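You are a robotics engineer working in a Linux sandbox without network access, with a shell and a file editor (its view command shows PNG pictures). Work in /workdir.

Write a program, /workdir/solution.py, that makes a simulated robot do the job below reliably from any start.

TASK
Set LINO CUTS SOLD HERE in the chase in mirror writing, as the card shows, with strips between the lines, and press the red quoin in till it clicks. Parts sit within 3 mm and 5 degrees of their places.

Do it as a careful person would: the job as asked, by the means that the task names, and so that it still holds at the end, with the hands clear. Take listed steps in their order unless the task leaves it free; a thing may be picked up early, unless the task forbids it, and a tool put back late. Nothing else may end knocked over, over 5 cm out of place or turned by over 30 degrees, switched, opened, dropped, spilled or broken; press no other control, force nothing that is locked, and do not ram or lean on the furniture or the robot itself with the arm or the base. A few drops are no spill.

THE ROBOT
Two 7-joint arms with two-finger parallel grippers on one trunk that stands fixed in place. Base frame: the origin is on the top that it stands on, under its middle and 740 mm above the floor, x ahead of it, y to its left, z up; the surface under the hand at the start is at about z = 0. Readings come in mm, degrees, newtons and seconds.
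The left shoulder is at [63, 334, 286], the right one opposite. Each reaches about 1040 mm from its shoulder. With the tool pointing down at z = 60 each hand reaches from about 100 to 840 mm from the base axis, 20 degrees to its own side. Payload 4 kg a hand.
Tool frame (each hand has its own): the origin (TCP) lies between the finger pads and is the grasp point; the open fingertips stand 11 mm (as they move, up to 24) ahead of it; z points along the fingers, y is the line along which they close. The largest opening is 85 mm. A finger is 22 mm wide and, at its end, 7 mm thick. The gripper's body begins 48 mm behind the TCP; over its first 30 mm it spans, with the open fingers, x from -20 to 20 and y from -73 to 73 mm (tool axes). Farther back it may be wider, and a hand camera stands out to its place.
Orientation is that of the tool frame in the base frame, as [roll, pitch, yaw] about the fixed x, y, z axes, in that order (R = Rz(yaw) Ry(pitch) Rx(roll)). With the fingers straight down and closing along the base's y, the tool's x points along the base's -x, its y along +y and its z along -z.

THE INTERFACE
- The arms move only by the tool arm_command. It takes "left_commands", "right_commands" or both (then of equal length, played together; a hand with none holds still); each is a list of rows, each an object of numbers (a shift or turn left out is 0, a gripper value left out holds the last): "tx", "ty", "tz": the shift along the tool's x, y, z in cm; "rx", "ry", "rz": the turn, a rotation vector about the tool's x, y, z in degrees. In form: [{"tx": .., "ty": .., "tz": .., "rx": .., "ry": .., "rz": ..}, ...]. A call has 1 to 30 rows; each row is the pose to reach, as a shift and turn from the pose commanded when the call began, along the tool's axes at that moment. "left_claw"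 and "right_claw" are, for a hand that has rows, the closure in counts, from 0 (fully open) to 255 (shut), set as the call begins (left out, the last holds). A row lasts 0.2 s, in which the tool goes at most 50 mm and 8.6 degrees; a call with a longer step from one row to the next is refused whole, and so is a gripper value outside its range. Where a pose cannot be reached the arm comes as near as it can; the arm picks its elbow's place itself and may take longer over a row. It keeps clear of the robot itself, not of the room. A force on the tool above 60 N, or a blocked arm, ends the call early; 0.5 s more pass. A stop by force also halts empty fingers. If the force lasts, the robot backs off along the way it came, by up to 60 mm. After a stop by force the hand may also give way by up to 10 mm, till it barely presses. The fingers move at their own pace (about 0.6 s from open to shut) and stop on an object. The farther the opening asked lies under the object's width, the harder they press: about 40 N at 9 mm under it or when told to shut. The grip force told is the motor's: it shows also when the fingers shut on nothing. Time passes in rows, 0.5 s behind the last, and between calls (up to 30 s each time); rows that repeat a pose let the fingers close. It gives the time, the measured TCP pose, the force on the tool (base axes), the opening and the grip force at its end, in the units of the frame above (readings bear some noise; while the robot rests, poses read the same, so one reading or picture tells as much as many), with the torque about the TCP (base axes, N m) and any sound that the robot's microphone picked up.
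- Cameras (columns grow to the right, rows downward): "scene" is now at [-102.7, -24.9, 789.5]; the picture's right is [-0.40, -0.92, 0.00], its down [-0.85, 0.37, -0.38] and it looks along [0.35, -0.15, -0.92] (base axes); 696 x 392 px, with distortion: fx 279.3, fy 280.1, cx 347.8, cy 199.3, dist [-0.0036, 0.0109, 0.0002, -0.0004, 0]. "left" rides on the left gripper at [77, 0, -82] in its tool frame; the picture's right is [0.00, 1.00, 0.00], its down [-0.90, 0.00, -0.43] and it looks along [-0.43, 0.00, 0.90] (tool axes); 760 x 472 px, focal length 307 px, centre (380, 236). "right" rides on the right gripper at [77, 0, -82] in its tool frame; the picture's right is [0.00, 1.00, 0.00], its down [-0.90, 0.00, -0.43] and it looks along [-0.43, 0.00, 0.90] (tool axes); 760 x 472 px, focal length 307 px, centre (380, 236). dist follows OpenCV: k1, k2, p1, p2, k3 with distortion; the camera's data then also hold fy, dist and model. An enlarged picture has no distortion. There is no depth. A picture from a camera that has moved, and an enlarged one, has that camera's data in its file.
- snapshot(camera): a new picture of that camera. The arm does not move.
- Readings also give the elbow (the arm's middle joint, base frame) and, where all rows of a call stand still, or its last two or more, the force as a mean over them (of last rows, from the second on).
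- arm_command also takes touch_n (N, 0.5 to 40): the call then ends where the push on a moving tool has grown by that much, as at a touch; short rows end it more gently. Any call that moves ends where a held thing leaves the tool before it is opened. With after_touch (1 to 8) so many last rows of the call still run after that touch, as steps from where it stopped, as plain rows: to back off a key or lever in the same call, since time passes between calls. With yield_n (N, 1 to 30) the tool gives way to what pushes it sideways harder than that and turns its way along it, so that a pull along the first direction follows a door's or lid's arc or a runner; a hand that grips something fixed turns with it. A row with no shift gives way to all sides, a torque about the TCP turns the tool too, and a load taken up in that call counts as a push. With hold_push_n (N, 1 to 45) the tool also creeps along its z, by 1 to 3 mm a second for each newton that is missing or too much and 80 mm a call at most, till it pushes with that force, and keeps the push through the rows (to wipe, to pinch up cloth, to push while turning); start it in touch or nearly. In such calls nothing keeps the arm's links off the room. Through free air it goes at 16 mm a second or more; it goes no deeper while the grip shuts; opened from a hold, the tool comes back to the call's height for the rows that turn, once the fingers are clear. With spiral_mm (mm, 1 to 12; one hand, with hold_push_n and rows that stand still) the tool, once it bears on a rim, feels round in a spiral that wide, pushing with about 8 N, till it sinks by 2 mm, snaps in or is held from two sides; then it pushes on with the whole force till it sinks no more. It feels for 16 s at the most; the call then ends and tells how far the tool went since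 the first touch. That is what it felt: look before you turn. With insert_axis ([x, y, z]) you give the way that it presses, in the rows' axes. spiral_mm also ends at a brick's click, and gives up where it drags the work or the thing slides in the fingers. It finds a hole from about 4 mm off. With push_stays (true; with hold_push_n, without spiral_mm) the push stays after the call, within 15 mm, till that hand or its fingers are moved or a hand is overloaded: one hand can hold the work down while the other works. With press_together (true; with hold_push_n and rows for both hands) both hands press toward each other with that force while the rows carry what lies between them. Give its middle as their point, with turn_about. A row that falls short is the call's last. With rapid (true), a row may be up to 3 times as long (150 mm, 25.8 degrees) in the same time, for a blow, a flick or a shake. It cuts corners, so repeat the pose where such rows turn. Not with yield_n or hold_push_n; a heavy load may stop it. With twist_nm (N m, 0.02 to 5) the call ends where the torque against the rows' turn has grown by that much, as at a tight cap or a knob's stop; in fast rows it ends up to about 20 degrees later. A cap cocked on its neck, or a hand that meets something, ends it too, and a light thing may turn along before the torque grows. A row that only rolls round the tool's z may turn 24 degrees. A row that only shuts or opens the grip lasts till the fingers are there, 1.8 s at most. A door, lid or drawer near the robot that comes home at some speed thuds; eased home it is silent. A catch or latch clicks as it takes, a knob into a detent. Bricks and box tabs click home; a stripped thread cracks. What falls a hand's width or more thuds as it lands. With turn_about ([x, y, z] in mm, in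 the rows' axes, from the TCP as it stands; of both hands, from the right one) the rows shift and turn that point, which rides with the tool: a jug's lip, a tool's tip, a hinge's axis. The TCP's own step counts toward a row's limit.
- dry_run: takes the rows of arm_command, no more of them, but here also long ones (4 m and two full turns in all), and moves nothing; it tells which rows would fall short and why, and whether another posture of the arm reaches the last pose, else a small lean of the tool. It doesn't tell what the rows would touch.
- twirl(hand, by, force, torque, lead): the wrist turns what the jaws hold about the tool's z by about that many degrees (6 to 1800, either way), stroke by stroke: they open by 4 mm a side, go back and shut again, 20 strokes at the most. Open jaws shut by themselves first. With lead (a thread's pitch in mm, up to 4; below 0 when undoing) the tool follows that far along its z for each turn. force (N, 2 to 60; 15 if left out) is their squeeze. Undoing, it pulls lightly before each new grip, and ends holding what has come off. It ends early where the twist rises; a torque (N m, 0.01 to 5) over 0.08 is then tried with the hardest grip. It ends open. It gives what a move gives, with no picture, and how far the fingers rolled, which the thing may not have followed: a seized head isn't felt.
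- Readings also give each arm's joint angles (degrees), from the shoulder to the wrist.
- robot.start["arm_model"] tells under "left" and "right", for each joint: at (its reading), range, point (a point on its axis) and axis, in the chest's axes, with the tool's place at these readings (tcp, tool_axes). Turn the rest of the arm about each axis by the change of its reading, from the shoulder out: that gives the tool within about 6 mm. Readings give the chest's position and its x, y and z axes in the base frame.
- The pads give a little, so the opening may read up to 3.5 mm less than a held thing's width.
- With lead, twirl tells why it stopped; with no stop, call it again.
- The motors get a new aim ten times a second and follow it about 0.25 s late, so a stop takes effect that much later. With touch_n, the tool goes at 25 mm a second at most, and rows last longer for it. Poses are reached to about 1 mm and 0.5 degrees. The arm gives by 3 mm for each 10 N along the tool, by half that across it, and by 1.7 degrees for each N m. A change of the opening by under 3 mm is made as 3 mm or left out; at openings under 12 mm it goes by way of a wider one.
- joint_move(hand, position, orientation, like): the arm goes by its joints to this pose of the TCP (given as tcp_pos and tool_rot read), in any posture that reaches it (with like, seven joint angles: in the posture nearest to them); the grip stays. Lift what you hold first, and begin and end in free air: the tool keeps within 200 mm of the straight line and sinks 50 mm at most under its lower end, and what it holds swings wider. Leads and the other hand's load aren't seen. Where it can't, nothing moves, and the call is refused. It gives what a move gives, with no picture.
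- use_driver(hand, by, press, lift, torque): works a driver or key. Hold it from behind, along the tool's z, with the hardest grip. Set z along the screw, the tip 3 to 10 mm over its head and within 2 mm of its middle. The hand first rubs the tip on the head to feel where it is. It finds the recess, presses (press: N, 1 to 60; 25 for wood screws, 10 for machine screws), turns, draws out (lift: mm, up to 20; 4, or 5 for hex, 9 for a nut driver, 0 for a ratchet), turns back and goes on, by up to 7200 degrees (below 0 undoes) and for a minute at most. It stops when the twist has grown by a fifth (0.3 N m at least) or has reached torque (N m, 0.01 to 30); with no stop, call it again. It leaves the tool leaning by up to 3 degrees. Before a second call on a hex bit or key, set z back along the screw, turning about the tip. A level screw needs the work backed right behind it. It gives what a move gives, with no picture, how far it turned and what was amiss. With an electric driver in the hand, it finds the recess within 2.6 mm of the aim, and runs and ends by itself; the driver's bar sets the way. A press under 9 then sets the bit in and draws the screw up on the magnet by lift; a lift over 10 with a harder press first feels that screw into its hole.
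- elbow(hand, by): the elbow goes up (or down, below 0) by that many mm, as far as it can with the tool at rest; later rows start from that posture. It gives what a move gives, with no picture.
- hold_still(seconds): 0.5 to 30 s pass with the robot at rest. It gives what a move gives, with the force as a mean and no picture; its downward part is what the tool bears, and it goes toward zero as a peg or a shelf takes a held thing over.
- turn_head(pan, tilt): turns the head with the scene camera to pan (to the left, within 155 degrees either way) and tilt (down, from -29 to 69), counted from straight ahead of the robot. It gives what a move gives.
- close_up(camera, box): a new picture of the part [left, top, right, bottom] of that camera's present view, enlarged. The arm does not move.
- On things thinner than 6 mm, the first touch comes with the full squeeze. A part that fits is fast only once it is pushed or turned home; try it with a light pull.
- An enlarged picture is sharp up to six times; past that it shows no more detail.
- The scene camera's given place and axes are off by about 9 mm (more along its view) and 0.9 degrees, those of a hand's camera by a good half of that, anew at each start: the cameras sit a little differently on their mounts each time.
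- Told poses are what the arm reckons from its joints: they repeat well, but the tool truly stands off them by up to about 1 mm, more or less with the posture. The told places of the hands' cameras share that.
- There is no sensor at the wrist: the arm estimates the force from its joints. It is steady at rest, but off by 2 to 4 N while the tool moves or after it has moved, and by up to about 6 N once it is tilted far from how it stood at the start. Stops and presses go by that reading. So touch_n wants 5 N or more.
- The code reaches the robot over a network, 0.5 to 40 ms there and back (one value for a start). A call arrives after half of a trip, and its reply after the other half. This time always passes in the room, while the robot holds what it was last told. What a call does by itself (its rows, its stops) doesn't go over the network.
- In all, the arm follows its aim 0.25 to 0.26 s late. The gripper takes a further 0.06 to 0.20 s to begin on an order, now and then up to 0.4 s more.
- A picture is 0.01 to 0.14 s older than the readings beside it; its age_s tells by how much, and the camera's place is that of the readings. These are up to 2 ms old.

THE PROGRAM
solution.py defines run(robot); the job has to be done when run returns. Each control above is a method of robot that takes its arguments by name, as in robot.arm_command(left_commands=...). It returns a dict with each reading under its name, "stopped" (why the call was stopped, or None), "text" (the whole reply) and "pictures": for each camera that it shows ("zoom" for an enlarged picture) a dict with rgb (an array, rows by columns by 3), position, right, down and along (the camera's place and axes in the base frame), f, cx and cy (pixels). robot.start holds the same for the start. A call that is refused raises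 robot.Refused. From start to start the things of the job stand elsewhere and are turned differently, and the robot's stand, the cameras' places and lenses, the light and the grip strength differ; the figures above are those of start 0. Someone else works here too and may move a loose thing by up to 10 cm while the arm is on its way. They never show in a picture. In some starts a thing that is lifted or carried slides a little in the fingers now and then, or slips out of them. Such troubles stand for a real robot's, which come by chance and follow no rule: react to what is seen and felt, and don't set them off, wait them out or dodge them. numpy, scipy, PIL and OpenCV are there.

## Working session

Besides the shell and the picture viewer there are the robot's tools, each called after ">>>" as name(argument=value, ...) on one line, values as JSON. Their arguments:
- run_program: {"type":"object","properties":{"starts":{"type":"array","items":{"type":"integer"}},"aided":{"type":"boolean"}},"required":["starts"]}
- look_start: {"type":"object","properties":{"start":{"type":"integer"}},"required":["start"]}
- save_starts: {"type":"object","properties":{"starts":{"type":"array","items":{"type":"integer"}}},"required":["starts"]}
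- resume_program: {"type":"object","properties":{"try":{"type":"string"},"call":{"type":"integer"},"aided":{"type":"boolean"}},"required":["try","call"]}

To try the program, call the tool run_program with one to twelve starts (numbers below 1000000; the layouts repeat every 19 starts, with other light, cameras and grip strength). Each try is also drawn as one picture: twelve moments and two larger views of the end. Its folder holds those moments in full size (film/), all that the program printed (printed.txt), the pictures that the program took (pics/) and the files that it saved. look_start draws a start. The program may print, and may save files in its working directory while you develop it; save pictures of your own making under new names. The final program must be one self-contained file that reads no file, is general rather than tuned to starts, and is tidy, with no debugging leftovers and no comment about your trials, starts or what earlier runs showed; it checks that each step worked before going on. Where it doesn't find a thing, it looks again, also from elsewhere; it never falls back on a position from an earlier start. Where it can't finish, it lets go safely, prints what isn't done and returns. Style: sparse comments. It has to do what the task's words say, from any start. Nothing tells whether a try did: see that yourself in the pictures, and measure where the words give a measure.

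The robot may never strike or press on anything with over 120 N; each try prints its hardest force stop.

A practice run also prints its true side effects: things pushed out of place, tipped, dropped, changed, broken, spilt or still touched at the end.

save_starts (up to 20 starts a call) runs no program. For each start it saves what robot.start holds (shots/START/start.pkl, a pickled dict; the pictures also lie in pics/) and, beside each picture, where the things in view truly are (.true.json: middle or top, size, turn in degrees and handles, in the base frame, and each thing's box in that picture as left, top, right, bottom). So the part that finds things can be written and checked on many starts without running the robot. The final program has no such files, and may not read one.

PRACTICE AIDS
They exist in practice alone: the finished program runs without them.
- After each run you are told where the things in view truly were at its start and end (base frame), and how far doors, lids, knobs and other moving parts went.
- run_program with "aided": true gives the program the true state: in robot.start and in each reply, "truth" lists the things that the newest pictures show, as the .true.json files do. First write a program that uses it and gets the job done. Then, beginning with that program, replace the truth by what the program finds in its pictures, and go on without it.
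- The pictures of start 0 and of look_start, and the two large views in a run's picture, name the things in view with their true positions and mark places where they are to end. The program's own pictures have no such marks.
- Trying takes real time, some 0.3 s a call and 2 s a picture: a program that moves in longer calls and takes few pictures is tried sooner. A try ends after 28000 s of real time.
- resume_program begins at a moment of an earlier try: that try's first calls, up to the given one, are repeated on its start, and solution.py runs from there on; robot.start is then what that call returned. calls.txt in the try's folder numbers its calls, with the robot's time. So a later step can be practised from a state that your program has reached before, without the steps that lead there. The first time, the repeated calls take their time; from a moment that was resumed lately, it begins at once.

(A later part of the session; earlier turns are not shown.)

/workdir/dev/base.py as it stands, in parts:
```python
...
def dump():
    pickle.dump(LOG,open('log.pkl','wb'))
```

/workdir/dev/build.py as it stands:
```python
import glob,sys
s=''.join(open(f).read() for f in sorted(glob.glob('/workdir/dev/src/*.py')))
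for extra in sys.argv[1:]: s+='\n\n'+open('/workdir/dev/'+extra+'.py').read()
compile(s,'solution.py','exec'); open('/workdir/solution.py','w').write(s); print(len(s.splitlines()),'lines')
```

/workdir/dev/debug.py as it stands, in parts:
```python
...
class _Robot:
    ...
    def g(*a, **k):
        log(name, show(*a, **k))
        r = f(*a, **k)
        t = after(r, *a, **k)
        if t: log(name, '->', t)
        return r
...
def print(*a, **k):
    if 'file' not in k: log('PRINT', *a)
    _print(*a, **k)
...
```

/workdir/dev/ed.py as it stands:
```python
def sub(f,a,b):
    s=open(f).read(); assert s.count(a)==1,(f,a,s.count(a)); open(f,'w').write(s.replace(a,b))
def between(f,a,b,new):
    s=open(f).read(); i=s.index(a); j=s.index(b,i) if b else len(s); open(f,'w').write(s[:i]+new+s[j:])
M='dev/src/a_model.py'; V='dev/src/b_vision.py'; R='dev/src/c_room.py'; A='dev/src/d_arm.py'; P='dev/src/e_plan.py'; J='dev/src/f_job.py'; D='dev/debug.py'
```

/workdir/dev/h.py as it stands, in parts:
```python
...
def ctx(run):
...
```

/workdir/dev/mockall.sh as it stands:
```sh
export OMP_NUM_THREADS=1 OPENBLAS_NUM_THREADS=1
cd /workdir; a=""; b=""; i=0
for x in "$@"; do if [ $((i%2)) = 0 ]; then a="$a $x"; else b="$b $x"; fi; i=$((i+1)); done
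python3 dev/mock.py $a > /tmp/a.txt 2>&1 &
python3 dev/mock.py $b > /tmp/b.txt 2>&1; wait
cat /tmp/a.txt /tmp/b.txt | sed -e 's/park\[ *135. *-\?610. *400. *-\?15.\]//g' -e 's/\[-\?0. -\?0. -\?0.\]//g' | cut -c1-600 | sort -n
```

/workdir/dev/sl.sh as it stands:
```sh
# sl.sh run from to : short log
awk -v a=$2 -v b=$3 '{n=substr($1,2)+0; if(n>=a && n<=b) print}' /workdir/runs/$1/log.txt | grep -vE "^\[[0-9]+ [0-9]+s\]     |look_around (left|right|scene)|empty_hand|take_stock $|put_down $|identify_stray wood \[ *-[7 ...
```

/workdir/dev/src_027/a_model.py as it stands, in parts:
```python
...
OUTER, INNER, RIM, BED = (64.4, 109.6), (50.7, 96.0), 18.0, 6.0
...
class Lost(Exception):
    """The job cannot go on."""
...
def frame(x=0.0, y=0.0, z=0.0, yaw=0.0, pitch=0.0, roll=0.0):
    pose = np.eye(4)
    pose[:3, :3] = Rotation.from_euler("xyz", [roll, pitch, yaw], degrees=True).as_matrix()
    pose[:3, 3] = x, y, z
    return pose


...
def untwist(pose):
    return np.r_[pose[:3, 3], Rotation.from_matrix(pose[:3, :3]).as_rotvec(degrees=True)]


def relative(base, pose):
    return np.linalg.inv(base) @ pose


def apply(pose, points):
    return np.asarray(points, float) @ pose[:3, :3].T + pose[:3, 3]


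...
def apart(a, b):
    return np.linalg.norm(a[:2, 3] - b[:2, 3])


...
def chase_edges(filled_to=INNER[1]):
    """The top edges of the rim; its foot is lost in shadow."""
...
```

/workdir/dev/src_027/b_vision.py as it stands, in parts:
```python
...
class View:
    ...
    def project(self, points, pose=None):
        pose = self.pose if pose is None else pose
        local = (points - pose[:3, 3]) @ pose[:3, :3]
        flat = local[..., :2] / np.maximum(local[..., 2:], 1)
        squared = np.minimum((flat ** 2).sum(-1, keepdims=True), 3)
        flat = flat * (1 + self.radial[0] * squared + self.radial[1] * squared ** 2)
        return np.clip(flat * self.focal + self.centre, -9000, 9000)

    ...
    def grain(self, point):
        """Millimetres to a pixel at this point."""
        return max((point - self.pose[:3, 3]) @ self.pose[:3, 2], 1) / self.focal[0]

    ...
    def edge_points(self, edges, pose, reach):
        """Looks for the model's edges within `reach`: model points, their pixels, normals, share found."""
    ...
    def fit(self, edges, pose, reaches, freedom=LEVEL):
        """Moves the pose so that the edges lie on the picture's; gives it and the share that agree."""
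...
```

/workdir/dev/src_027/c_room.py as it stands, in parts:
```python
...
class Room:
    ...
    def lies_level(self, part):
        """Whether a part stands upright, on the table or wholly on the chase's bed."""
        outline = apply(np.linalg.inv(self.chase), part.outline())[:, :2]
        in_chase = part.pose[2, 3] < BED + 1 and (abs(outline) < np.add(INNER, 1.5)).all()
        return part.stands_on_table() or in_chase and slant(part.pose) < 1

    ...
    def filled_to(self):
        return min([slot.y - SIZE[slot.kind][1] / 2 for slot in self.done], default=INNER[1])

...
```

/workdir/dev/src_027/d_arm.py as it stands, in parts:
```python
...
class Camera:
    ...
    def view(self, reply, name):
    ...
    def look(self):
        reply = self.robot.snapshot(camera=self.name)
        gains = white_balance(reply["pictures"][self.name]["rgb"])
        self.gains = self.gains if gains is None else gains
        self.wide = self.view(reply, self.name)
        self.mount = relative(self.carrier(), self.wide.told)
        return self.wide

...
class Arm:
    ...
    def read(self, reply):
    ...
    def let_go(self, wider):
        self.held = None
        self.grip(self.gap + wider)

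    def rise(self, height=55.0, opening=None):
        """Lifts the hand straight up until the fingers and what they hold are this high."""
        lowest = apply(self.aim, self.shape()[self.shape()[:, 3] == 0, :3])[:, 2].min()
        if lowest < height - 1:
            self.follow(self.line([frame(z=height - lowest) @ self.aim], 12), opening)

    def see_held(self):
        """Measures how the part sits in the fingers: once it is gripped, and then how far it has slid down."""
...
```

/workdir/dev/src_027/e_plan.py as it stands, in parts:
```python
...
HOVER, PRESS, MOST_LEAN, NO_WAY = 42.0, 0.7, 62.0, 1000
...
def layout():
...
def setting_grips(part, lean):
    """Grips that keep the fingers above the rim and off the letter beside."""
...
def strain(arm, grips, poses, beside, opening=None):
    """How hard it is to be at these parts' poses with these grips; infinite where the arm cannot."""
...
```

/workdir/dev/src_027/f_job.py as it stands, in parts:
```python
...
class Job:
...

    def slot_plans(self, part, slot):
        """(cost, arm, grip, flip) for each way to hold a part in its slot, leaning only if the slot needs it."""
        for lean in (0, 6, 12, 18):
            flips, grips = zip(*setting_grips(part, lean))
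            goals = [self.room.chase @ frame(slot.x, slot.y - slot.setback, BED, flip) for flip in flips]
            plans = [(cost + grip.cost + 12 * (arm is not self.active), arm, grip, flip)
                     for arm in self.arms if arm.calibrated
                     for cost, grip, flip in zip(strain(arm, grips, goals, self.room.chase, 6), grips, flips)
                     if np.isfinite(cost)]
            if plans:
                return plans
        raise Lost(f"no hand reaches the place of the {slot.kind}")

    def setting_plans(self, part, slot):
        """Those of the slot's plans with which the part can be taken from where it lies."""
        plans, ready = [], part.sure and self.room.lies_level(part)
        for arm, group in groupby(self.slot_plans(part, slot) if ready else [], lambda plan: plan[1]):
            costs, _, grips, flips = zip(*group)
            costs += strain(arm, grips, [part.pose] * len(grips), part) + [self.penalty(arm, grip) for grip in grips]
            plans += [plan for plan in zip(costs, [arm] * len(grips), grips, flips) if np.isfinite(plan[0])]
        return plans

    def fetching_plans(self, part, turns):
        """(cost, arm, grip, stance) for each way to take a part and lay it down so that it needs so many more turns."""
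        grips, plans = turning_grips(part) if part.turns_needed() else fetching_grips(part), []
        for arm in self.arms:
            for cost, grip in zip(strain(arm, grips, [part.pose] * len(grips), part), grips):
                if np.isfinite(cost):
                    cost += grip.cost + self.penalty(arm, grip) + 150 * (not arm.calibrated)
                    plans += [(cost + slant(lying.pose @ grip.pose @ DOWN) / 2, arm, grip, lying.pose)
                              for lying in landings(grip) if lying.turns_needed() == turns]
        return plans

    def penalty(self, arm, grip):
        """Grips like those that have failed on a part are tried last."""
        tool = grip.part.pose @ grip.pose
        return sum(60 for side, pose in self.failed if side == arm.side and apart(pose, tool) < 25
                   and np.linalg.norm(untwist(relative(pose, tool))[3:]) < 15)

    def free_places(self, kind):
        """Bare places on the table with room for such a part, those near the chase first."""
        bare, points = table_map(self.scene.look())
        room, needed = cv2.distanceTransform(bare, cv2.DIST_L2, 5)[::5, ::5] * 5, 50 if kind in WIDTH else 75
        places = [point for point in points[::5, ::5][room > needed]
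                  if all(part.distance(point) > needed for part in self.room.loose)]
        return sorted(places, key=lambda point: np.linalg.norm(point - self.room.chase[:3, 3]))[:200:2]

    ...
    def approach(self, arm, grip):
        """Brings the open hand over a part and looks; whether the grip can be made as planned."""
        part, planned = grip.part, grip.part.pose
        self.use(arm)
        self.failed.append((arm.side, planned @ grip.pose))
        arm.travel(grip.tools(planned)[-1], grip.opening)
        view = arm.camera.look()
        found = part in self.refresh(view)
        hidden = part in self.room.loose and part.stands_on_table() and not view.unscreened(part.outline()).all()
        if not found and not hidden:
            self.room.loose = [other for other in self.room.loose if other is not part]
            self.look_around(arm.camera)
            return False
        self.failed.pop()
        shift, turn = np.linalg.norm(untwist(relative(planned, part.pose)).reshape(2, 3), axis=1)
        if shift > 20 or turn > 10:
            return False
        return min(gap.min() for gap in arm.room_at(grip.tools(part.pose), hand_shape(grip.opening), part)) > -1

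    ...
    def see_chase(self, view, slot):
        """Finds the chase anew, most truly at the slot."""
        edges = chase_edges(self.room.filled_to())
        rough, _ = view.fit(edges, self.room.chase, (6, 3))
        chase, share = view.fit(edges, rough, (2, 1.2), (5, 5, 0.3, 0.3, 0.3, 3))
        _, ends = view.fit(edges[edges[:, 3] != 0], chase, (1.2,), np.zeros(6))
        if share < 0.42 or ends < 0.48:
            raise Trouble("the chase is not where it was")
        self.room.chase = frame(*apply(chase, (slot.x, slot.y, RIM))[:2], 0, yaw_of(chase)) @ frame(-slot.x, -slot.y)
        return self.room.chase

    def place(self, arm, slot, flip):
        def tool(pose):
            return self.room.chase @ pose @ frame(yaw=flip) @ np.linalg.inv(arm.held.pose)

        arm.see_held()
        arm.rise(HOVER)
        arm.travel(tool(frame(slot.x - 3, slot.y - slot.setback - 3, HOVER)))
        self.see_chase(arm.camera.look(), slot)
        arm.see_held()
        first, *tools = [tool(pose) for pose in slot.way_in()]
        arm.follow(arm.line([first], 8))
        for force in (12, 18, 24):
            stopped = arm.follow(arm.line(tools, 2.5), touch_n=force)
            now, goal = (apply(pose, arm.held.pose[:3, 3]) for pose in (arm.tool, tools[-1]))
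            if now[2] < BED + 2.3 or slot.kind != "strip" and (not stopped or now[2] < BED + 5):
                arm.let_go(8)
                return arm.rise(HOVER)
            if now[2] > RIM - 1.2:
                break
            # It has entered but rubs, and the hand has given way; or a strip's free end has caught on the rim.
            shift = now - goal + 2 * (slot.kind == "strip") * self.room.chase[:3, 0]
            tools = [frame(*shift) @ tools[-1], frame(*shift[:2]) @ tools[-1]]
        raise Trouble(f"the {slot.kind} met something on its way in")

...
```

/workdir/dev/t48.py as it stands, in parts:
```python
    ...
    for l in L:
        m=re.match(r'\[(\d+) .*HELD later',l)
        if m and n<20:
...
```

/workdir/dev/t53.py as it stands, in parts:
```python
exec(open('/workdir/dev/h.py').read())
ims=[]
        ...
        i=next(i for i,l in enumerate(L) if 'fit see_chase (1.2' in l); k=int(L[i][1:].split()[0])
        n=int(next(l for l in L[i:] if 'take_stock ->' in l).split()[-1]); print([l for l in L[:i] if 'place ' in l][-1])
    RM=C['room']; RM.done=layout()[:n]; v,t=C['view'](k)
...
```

View /workdir/pics/a.png

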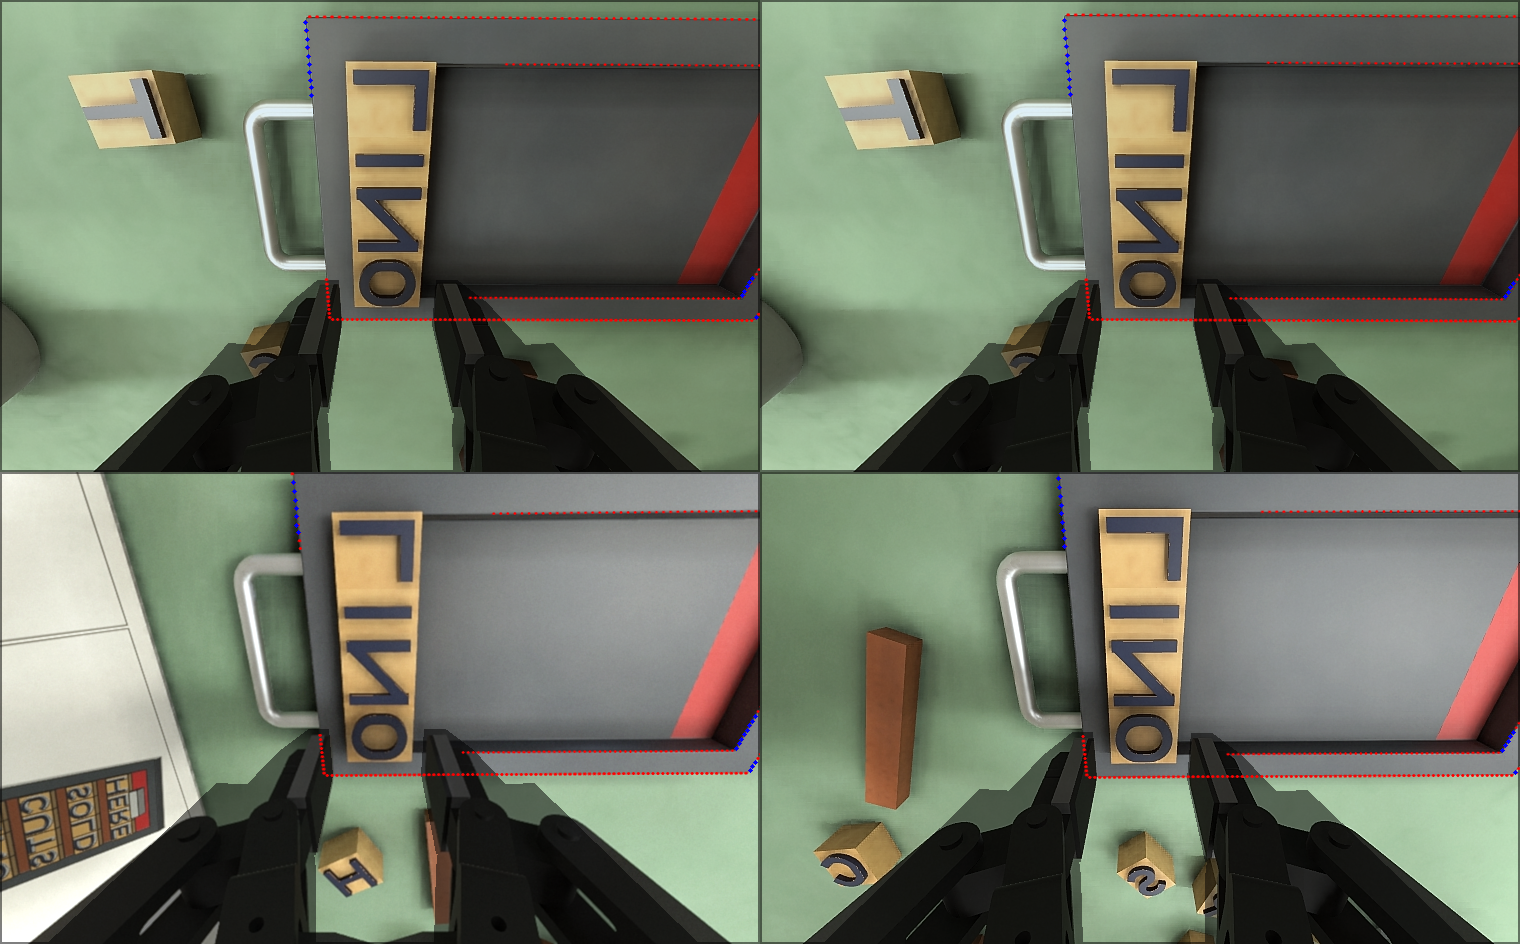

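```bash
cd /workdir; cat > dev/t54.py <<'EOF'
exec(open('/workdir/dev/h.py').read())
good=[];bad=[]
def test(v,RM,guess):
    edges=chase_edges(RM.filled_to()); rough,_=v.fit(edges,guess,(6,3)); ch,share=v.fit(edges,rough,(2,1.2),(5,5,.3,.3,.3,3))
    model,pix,across,vis=v.edge_points(edges[edges[:,3]!=0],ch,1.2)
    err=abs(((v.project(apply(ch,model))-pix)*across).sum(1))*v.grain(ch[:3,3])
    return share,len(model)/max(vis.sum(),1),(err<.6).sum()/max(vis.sum(),1),vis.sum(),relative(RM.chase,ch)[1,3]
rng=np.random.default_rng(0)
for d in sorted(glob.glob('/workdir/runs/027_*')):
    run=d.split('/')[-1]; C=ctx(run); L=C['L']; RM=C['room']; n=0; slots=layout(); seen=set()
    for i,l in enumerate(L):
        k=int(l[1:].split()[0]) if l[0]=='[' else 0
        if 'take_stock ->' in l: n=int(l.split()[-1])
        call=None
        if 'HELD later' in l: call=k-1
        if '  SET' in l: call=k
        if call in C['M'] and 'zoom' not in C['M'][call] and 'scene' not in C['M'][call] and call not in seen:
            seen.add(call); RM.done=slots[:n]; v,t=C['view'](call)
            good.append((*test(v,RM,RM.chase),run,call))
            if rng.random()<.5:
                s=rng.choice([-1,1])*rng.uniform(10,90); bad.append((*test(v,RM,RM.chase@frame(y=s)),run,call,s))
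        if '  SET' in l and 'NO' not in l and n<20 and l.split()[3]==slots[n].kind and not any('take_stock ->' in x for x in L[i:i+12]): n+=1
pickle.dump((good,bad),open('/tmp/ends.pkl','wb'))
G=np.array([g[:5] for g in good]);B=np.array([b[:5] for b in bad]); B=B[(B[:,0]>.42)&(abs(B[:,4])>3)]
print(len(G),len(B))
for j,name in ((1,'found'),(2,'agree')):
    print(name,'good lowest',np.sort(G[:,j])[:10],'bad highest',np.sort(B[:,j])[-14:])
print('visible',np.sort(G[:,3])[:10],np.sort(B[:,3])[:20])
EOF
OMP_NUM_THREADS=1 timeout 570 python3 dev/t54.py
```

```text
542 193
found good lowest [0.75 0.75 0.76 0.76 0.79 0.8  0.8  0.8  0.83 0.83] bad highest [0.58 0.58 0.59 0.59 0.59 0.6  0.71 0.71 0.73 0.76 0.78 0.83 0.84 0.85]
agree good lowest [0.71 0.71 0.73 0.75 0.76 0.76 0.76 0.77 0.77 0.78] bad highest [0.5  0.5  0.51 0.52 0.53 0.56 0.58 0.62 0.68 0.72 0.74 0.83 0.84 0.85]
visible [31. 34. 35. 35. 36. 37. 38. 38. 38. 38.] [ 8. 10. 10. 10. 10. 10. 10. 10. 10. 19. 19. 20. 20. 20. 20. 20. 20. 20. 20. 20.]
```

```bash
cd /workdir; cat > /tmp/e5.py <<'EOF'
exec(open('/workdir/dev/ed.py').read())
sub(J,'''        _, ends = view.fit(edges[edges[:, 3] != 0], chase, (1.2,), np.zeros(6))
        if share < 0.42 or ends < 0.48:
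''','''        ends, _, _, visible = view.edge_points(edges[edges[:, 3] != 0], chase, 1.2)
        if share < 0.42 or len(ends) < 0.6 * visible.sum():
''')
between(J,'    def penalty(self, arm, grip):','    def free_places(','''    def penalty(self, arm, grip, pose):
        """Ways to hold a part at a pose that are like those that have failed there are tried last."""
        tool = pose @ grip.pose
        return sum(60 for side, failed in self.failed if side == arm.side and apart(failed, tool) < 15
                   and np.linalg.norm(untwist(relative(failed, tool))[3:]) < 15)

''')
between(J,'    def slot_plans(self, part, slot):','    def fetching_plans(','''    def slot_plans(self, part, slot):
        """(cost, arm, grip, flip) for each way to hold a part in its slot, leaning only if the slot needs it."""
        for lean in (0, 6, 12, 18):
            flips, grips = zip(*setting_grips(part, lean))
            goals, plans = [self.room.chase @ frame(slot.x, slot.y - slot.setback, BED, flip) for flip in flips], []
            for arm in (arm for arm in self.arms if arm.calibrated):
                costs = strain(arm, grips, goals, self.room.chase, 6) + 12 * (arm is not self.active)
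                plans += [(cost + grip.cost + self.penalty(arm, grip, goal), arm, grip, flip)
                          for cost, grip, flip, goal in zip(costs, grips, flips, goals) if np.isfinite(cost)]
            if plans:
                return plans
        raise Lost(f"no hand reaches the place of the {slot.kind}")

    def setting_plans(self, part, slot):
        """Those of the slot's plans with which the part can be taken from where it lies."""
        plans, ready = [], part.sure and self.room.lies_level(part)
        for arm, group in groupby(self.slot_plans(part, slot) if ready else [], lambda plan: plan[1]):
            costs, _, grips, flips = zip(*group)
            costs += strain(arm, grips, [part.pose] * len(grips), part)
            plans += [(cost + self.penalty(arm, grip, part.pose), arm, grip, flip)
                      for cost, grip, flip in zip(costs, grips, flips) if np.isfinite(cost)]
        return plans

''')
sub(J,'cost += grip.cost + self.penalty(arm, grip) + 150','cost += grip.cost + self.penalty(arm, grip, part.pose) + 150')
sub(J,'''        self.see_chase(arm.camera.look(), slot)
        arm.see_held()
''','''        self.failed.append((arm.side, arm.aim))
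        self.see_chase(arm.camera.look(), slot)
        arm.see_held()
''')
sub(J,'''                arm.let_go(8)
                return arm.rise(HOVER)
''','''                self.failed.pop()
                arm.let_go(8)
                return arm.rise(HOVER)
''')
EOF
python3 /tmp/e5.py; bash dev/sl.sh 027_start1 548 612 200; echo ------; bash dev/sl.sh 027_start0 760 840 200; echo -----; bash dev/sl.sh 027_start11 120 420 150 | grep -vE "identify_stray (wood|strip|quoin) " | head -70
```

```text
548 SET L [-0.27 0.53 0.55] 0.55 
548 SET I [-0.04 0.74 0.22] 0.93 
548 SET N [-0.21 0.48 0.05] 0.92 
550 identify_stray wood [266.5 54.5 12. ]
550 identify_stray -> O [258.4 59.1 6. 91.1] slant 0.0
550 look_around -> 17 quoin(366,-305,34,z11,s90) O(258,59,91,z6,s0) unclear []
550 take_stock -> done 3
550 approach right O [258.4 59.1 6. 91.1] tool [258. 59. 43. -89. -0. -0.] open 54
553 approach -> True [258.9 59.3 6. 90.9] slant 0.0
556 place O
557 HELD first O [-0.03 -0.04 0. -0. -0. 0.26] [0.5]
562 HELD later O [ 0.05 0.03 -0.06 0.01 -0.1 -0.01] [0.65, 0.54, 0.53, 0.16, 0.11, 0.08, 0.0, 0.0]
564 PRINT Trying again: the O met something on its way in.
572 put_down -> [450. -25. 0. 180.] slant 0
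578 look_around -> 17 quoin(366,-305,34,z11,s90) unclear []
583 SET L [-0.49 0.34 0.67] 0.51 
583 SET I [-0.16 -0.08 0.29] 0.93 
583 SET N [-2.63 -1.13 0.26] 0.94 NO
589 SET N [-2.54 -1.91 0.51] 1.0 
590 look_around -> 17 quoin(366,-305,34,z11,s90) unclear []
590 take_stock -> done 3
590 approach right O [450. -25. 0. 180.] tool [450. -25. 37. -0. 0. 0.] open 54
594 approach -> True [ 449.5 -24.5 0. -180. ] slant 0.0
597 place O
598 HELD first O [-0.62 0.28 0. -0. 0. -0.22] [0.68]
602 HELD later O [ 0.14 -0.15 0.05 -0.04 -0.08 0.04] [0.67, 0.48, 0.52, 0.13, 0.07, 0.08, 0.0, 0.09]
607 fit see_chase (1.2,) [-0. -0. -0. 0. 0. -0.] 0.45
607 PRINT Trying again: the chase is not where it was.
------
764 HELD later E [-0.31 -0.01 0.39 0.01 0.23 -0.01] [0.88, 0.88, 0.88, 0.76, 0.29, 0.29, 0.18, 0.16]
769 SET E [-1.38 -0.46 -0.04] 0.78 
769 approach right quoin [ 394.5 -383.3 0. 89.8] tool [ 395. -383. 48. 90. -0. 0.] open 36
774 approach -> True [ 394.4 -383.9 0. 90. ] slant 0.0
777 place quoin
778 HELD first quoin [-0.8 0.02 0. 0. 0. 0.55] [0.39]
782 DROP quoin 40 [ 14.5 -111.3 49.1 -120.9]
782 PRINT Trying again: (injected) quoin dropped.
788 identify_stray quoin [ 98.5 -124. 12. ]
788 identify_stray -> quoin [146.1 -69.7 29. -94. ] slant 90.0
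788 look_around -> 1 quoin(146,-70,-94,z29,s90) unclear []
791 SET H [ 0.58 -1.07 -0.04] 0.7 
791 SET E [ 0.14 -1.57 0.21] 0.9 
791 SET R [-0. -1.52 -0.33] 0.95 
791 SET E [-0.26 -1.86 0.01] 0.83 
793 identify_stray strip [134.5 -70. 12. ]
793 identify_stray quoin [ 86.5 -103. 12. ]
793 identify_stray -> quoin [ 93.4 -102.5 11. -66. ] slant 90.0
793 identify_stray quoin [143.5 -34. 12. ]
793 look_around -> 1 quoin(93,-102,-66,z11,s90) unclear [[134.0, -70.0], [144.0, -34.0]]
793 take_stock -> done 19
793 survey quoin [ 87.96 -104.92 11. ] slant 90
824 survey -> quoin [ 89.45 -104.09 11. ] slant 90 z [-0.93 -0.37 0. ]
824 fetch quoin
829 fetch quoin
830 fetch quoin
831 fetch quoin
832 fetch quoin
833 PRINT Not done: no hand can get at the quoin. Not in place: quoin.
-----
124 survey -> I [ 462.35 -367.13 11.5 ] slant 107 z [-0.29 0.91 -0.29]
124 fetch I
128 approach left I [ 465.3 -376.2 14.4 -80. ] tool [ 461. -359. 34. 18. -17. -3.] open 47.0
131 approach -> True [ 465.3 -376.2 14.4 -80. ] slant 107.0
135 PRINT Trying again: the fingers did not close squarely on the I.
142 identify_stray -> I [ 463.8 -382. 8. 106. ] slant 90.0
142 look_around -> 19 quoin(382,-452,18,z11,s90) L(463,-265,138,z12,s90) I(464,-382,106,z8,s90) unclear []
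147 SET L [-0.55 0.88 0.13] 0.51 
148 look_around -> 19 quoin(382,-452,18,z11,s90) L(463,-265,138,z12,s90) I(464,-382,106,z8,s90) unclear []
148 take_stock -> done 1
148 survey I [ 461.01 -372.41 8. ] slant 90
164 survey -> I [ 462.22 -371.18 8. ] slant 90 z [-0.31 0.95 0. ]
164 fetch I
166 fetch E
167 approach right E [ 430.1 -299.8 0. 158.7] tool [ 430. -300. 33. -111. -0. 0.] open 47
169 approach -> True [ 429.1 -301.8 0. 157.7] slant 0.0
179 put_down -> [300. 25. 0. 90.] slant 0
179 fetch I
182 fetch I
183 approach right I [ 465.3 -380.7 8. 108. ] tool [ 462. -370. 32. 18. 0. 0.] open 47.0
187 approach -> True [ 465.3 -380.7 8. 108. ] slant 90.0
196 put_down -> [ 461.5 -200. 8. 180. ] slant 90
196 survey I [ 451.5 -200. 8. ] slant 90
208 survey -> I [ 449.03 -200.26 8. ] slant 90 z [-1. 0. 0.]
208 fetch I
212 approach left I [ 459. -200.3 8. 180. ] tool [ 431. -200. 25. 180. -0. -45.] open 54
224 approach -> True [ 459. -200.3 8. 180. ] slant 90.0
236 PRINT Trying again: the I slipped out of the fingers.
240 look_around -> 19 quoin(382,-452,18,z11,s90) L(463,-265,138,z12,s90) unclear []
243 SET L [-0.49 0.66 0.11] 0.5 
244 look_around -> 19 quoin(382,-452,18,z11,s90) L(463,-265,138,z12,s90) unclear []
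244 take_stock -> done 1
244 approach left I [581.1 330.2 0. 56. ] tool [578. 326. 37. 56. 0. 0.] open 54
249 approach -> True [574.2 326. 0. 57.9] slant 0.0
252 place I
253 HELD first I [ 0.97 -0.08 0. 0. 0. -0.04] [0.97]
260 HELD later I [ 0.19 0.06 -3.05 0.02 -0.15 0.1 ] [0.3, 0.31, 0.0, 1.0, 1.0, 0.72, 0.0, 0.11]
265 SET I [ 0.18 -0.3 0.82] 0.97 
265 approach left N [445.3 10.4 0. 97.4] tool [445. 10. 37. 97. -0. 0.] open 54
269 approach -> True [444.5 11.5 0. 97.9] slant 0.0
272 place N
273 HELD first N [-0.58 0.78 0. -0. 0. 0.41] [0.85]
279 HELD later N [ 0.32 -0.1 0.35 -0.11 -0.24 0.06] [0.89, 0.88, 0.64, 0.19, 0.09, 0.07, 0.05, 0.0]
284 SET N [-0.08 1.08 -0.21] 0.7 
284 approach left O [ 352.6 -297.2 0. 44.4] tool [ 353. -297. 37. 44. 0. 0.] open 54
287 approach -> True [ 352.8 -298. 0. 44.9] slant 0.0
290 place O
291 HELD first O [ 0.16 -0.48 0. -0. -0. 1.23] [0.74]
296 HELD later O [ 0.22 -0.04 0.61 -0.03 -0.59 -0.12] [0.8, 0.61, 0.55, 0.13, 0.08, 0.1, 0.09, 0.07]
301 SET O [ 0.11 0.32 -0.16] 0.82 
301 approach left strip [ 288.5 -250. 0. 88.7] tool [ 289. -250. 29. 89. 0. -0.] open 40
304 approach -> True [ 289.3 -249.4 0. 88.9] slant 0.0
307 place strip
308 HELD first strip [-0.23 0.65 0. -0. -0. 0.47] [0.81]
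313 HELD later strip [ 0.1 0.15 0.58 0. -0.14 0.03] [0.99, 0.99, 0.99, 0.9, 0.9, 0.72, 0.44, 0.28]
322 SET strip [0. 0. 0.] 0 
322 approach left C [260.3 92. 0. -98.3] tool [260. 93. 37. 82. -0. -0.] open 54
324 approach -> True [262. 93.4 0. -98.2] slant 0.0
327 place C
328 HELD first C [ 0.11 -0.82 0. 0. 0. 0.86] [0.83]
333 HELD later C [-0.1 -0.23 0.54 -0.09 0.59 -0.04] [0.89, 0.89, 0.33, 0.12, 0.13, 0.15, 0.0, 0.0]
338 SET C [-0.92 -0.32 1.2 ] 0.76 
338 approach left U [380.4 147.2 0. 179.1] tool [380. 147. 37. -1. -0. -0.] open 54
341 approach -> True [382.6 146.7 0. 178.8] slant 0.0
344 place U
345 HELD first U [ 0.11 -0.63 0. -0. -0. 0.78] [0.89]
352 HELD later U [ 0.14 -0.37 0.11 -0.18 0.12 0.01] [0.85, 0.81, 0.18, 0.1, 0.15, 0.22, 0.13, 0.0]
357 SET U [-0.64 -0.17 0.27] 0.64 
357 fetch T
362 approach left T [ 160.9 -271.9 0. -121.9] tool [ 163. -268. 32. -122. -8. 5.] open 54
```

```bash
cd /workdir; bash dev/mockall.sh 2 13 2>&1 | cut -c1-300; python3 dev/build.py debug
```

```text
2 [  0. -30. -30.] [ 0. 30.  0.] park[799. 200. 470.  80.] park[ 164. -716.  380.   15.] cal5 rL/20 rL rI rN rO rs rC rU rT rS rs rs rS rO/50 rO rL/20 rL rD rs/10 rs - rE rR - - | rows 2464 calls 304 cpu 22
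13   park[333. 231. 400.  70.] park[ 164. -716.  380.   15.] cal5 cal5 rL rI lN rO rs lC/10 rC rU rT rS rs lS rO lL rD ls - rE lR - rq | rows 2456 calls 335 cpu 17
1963 lines
```

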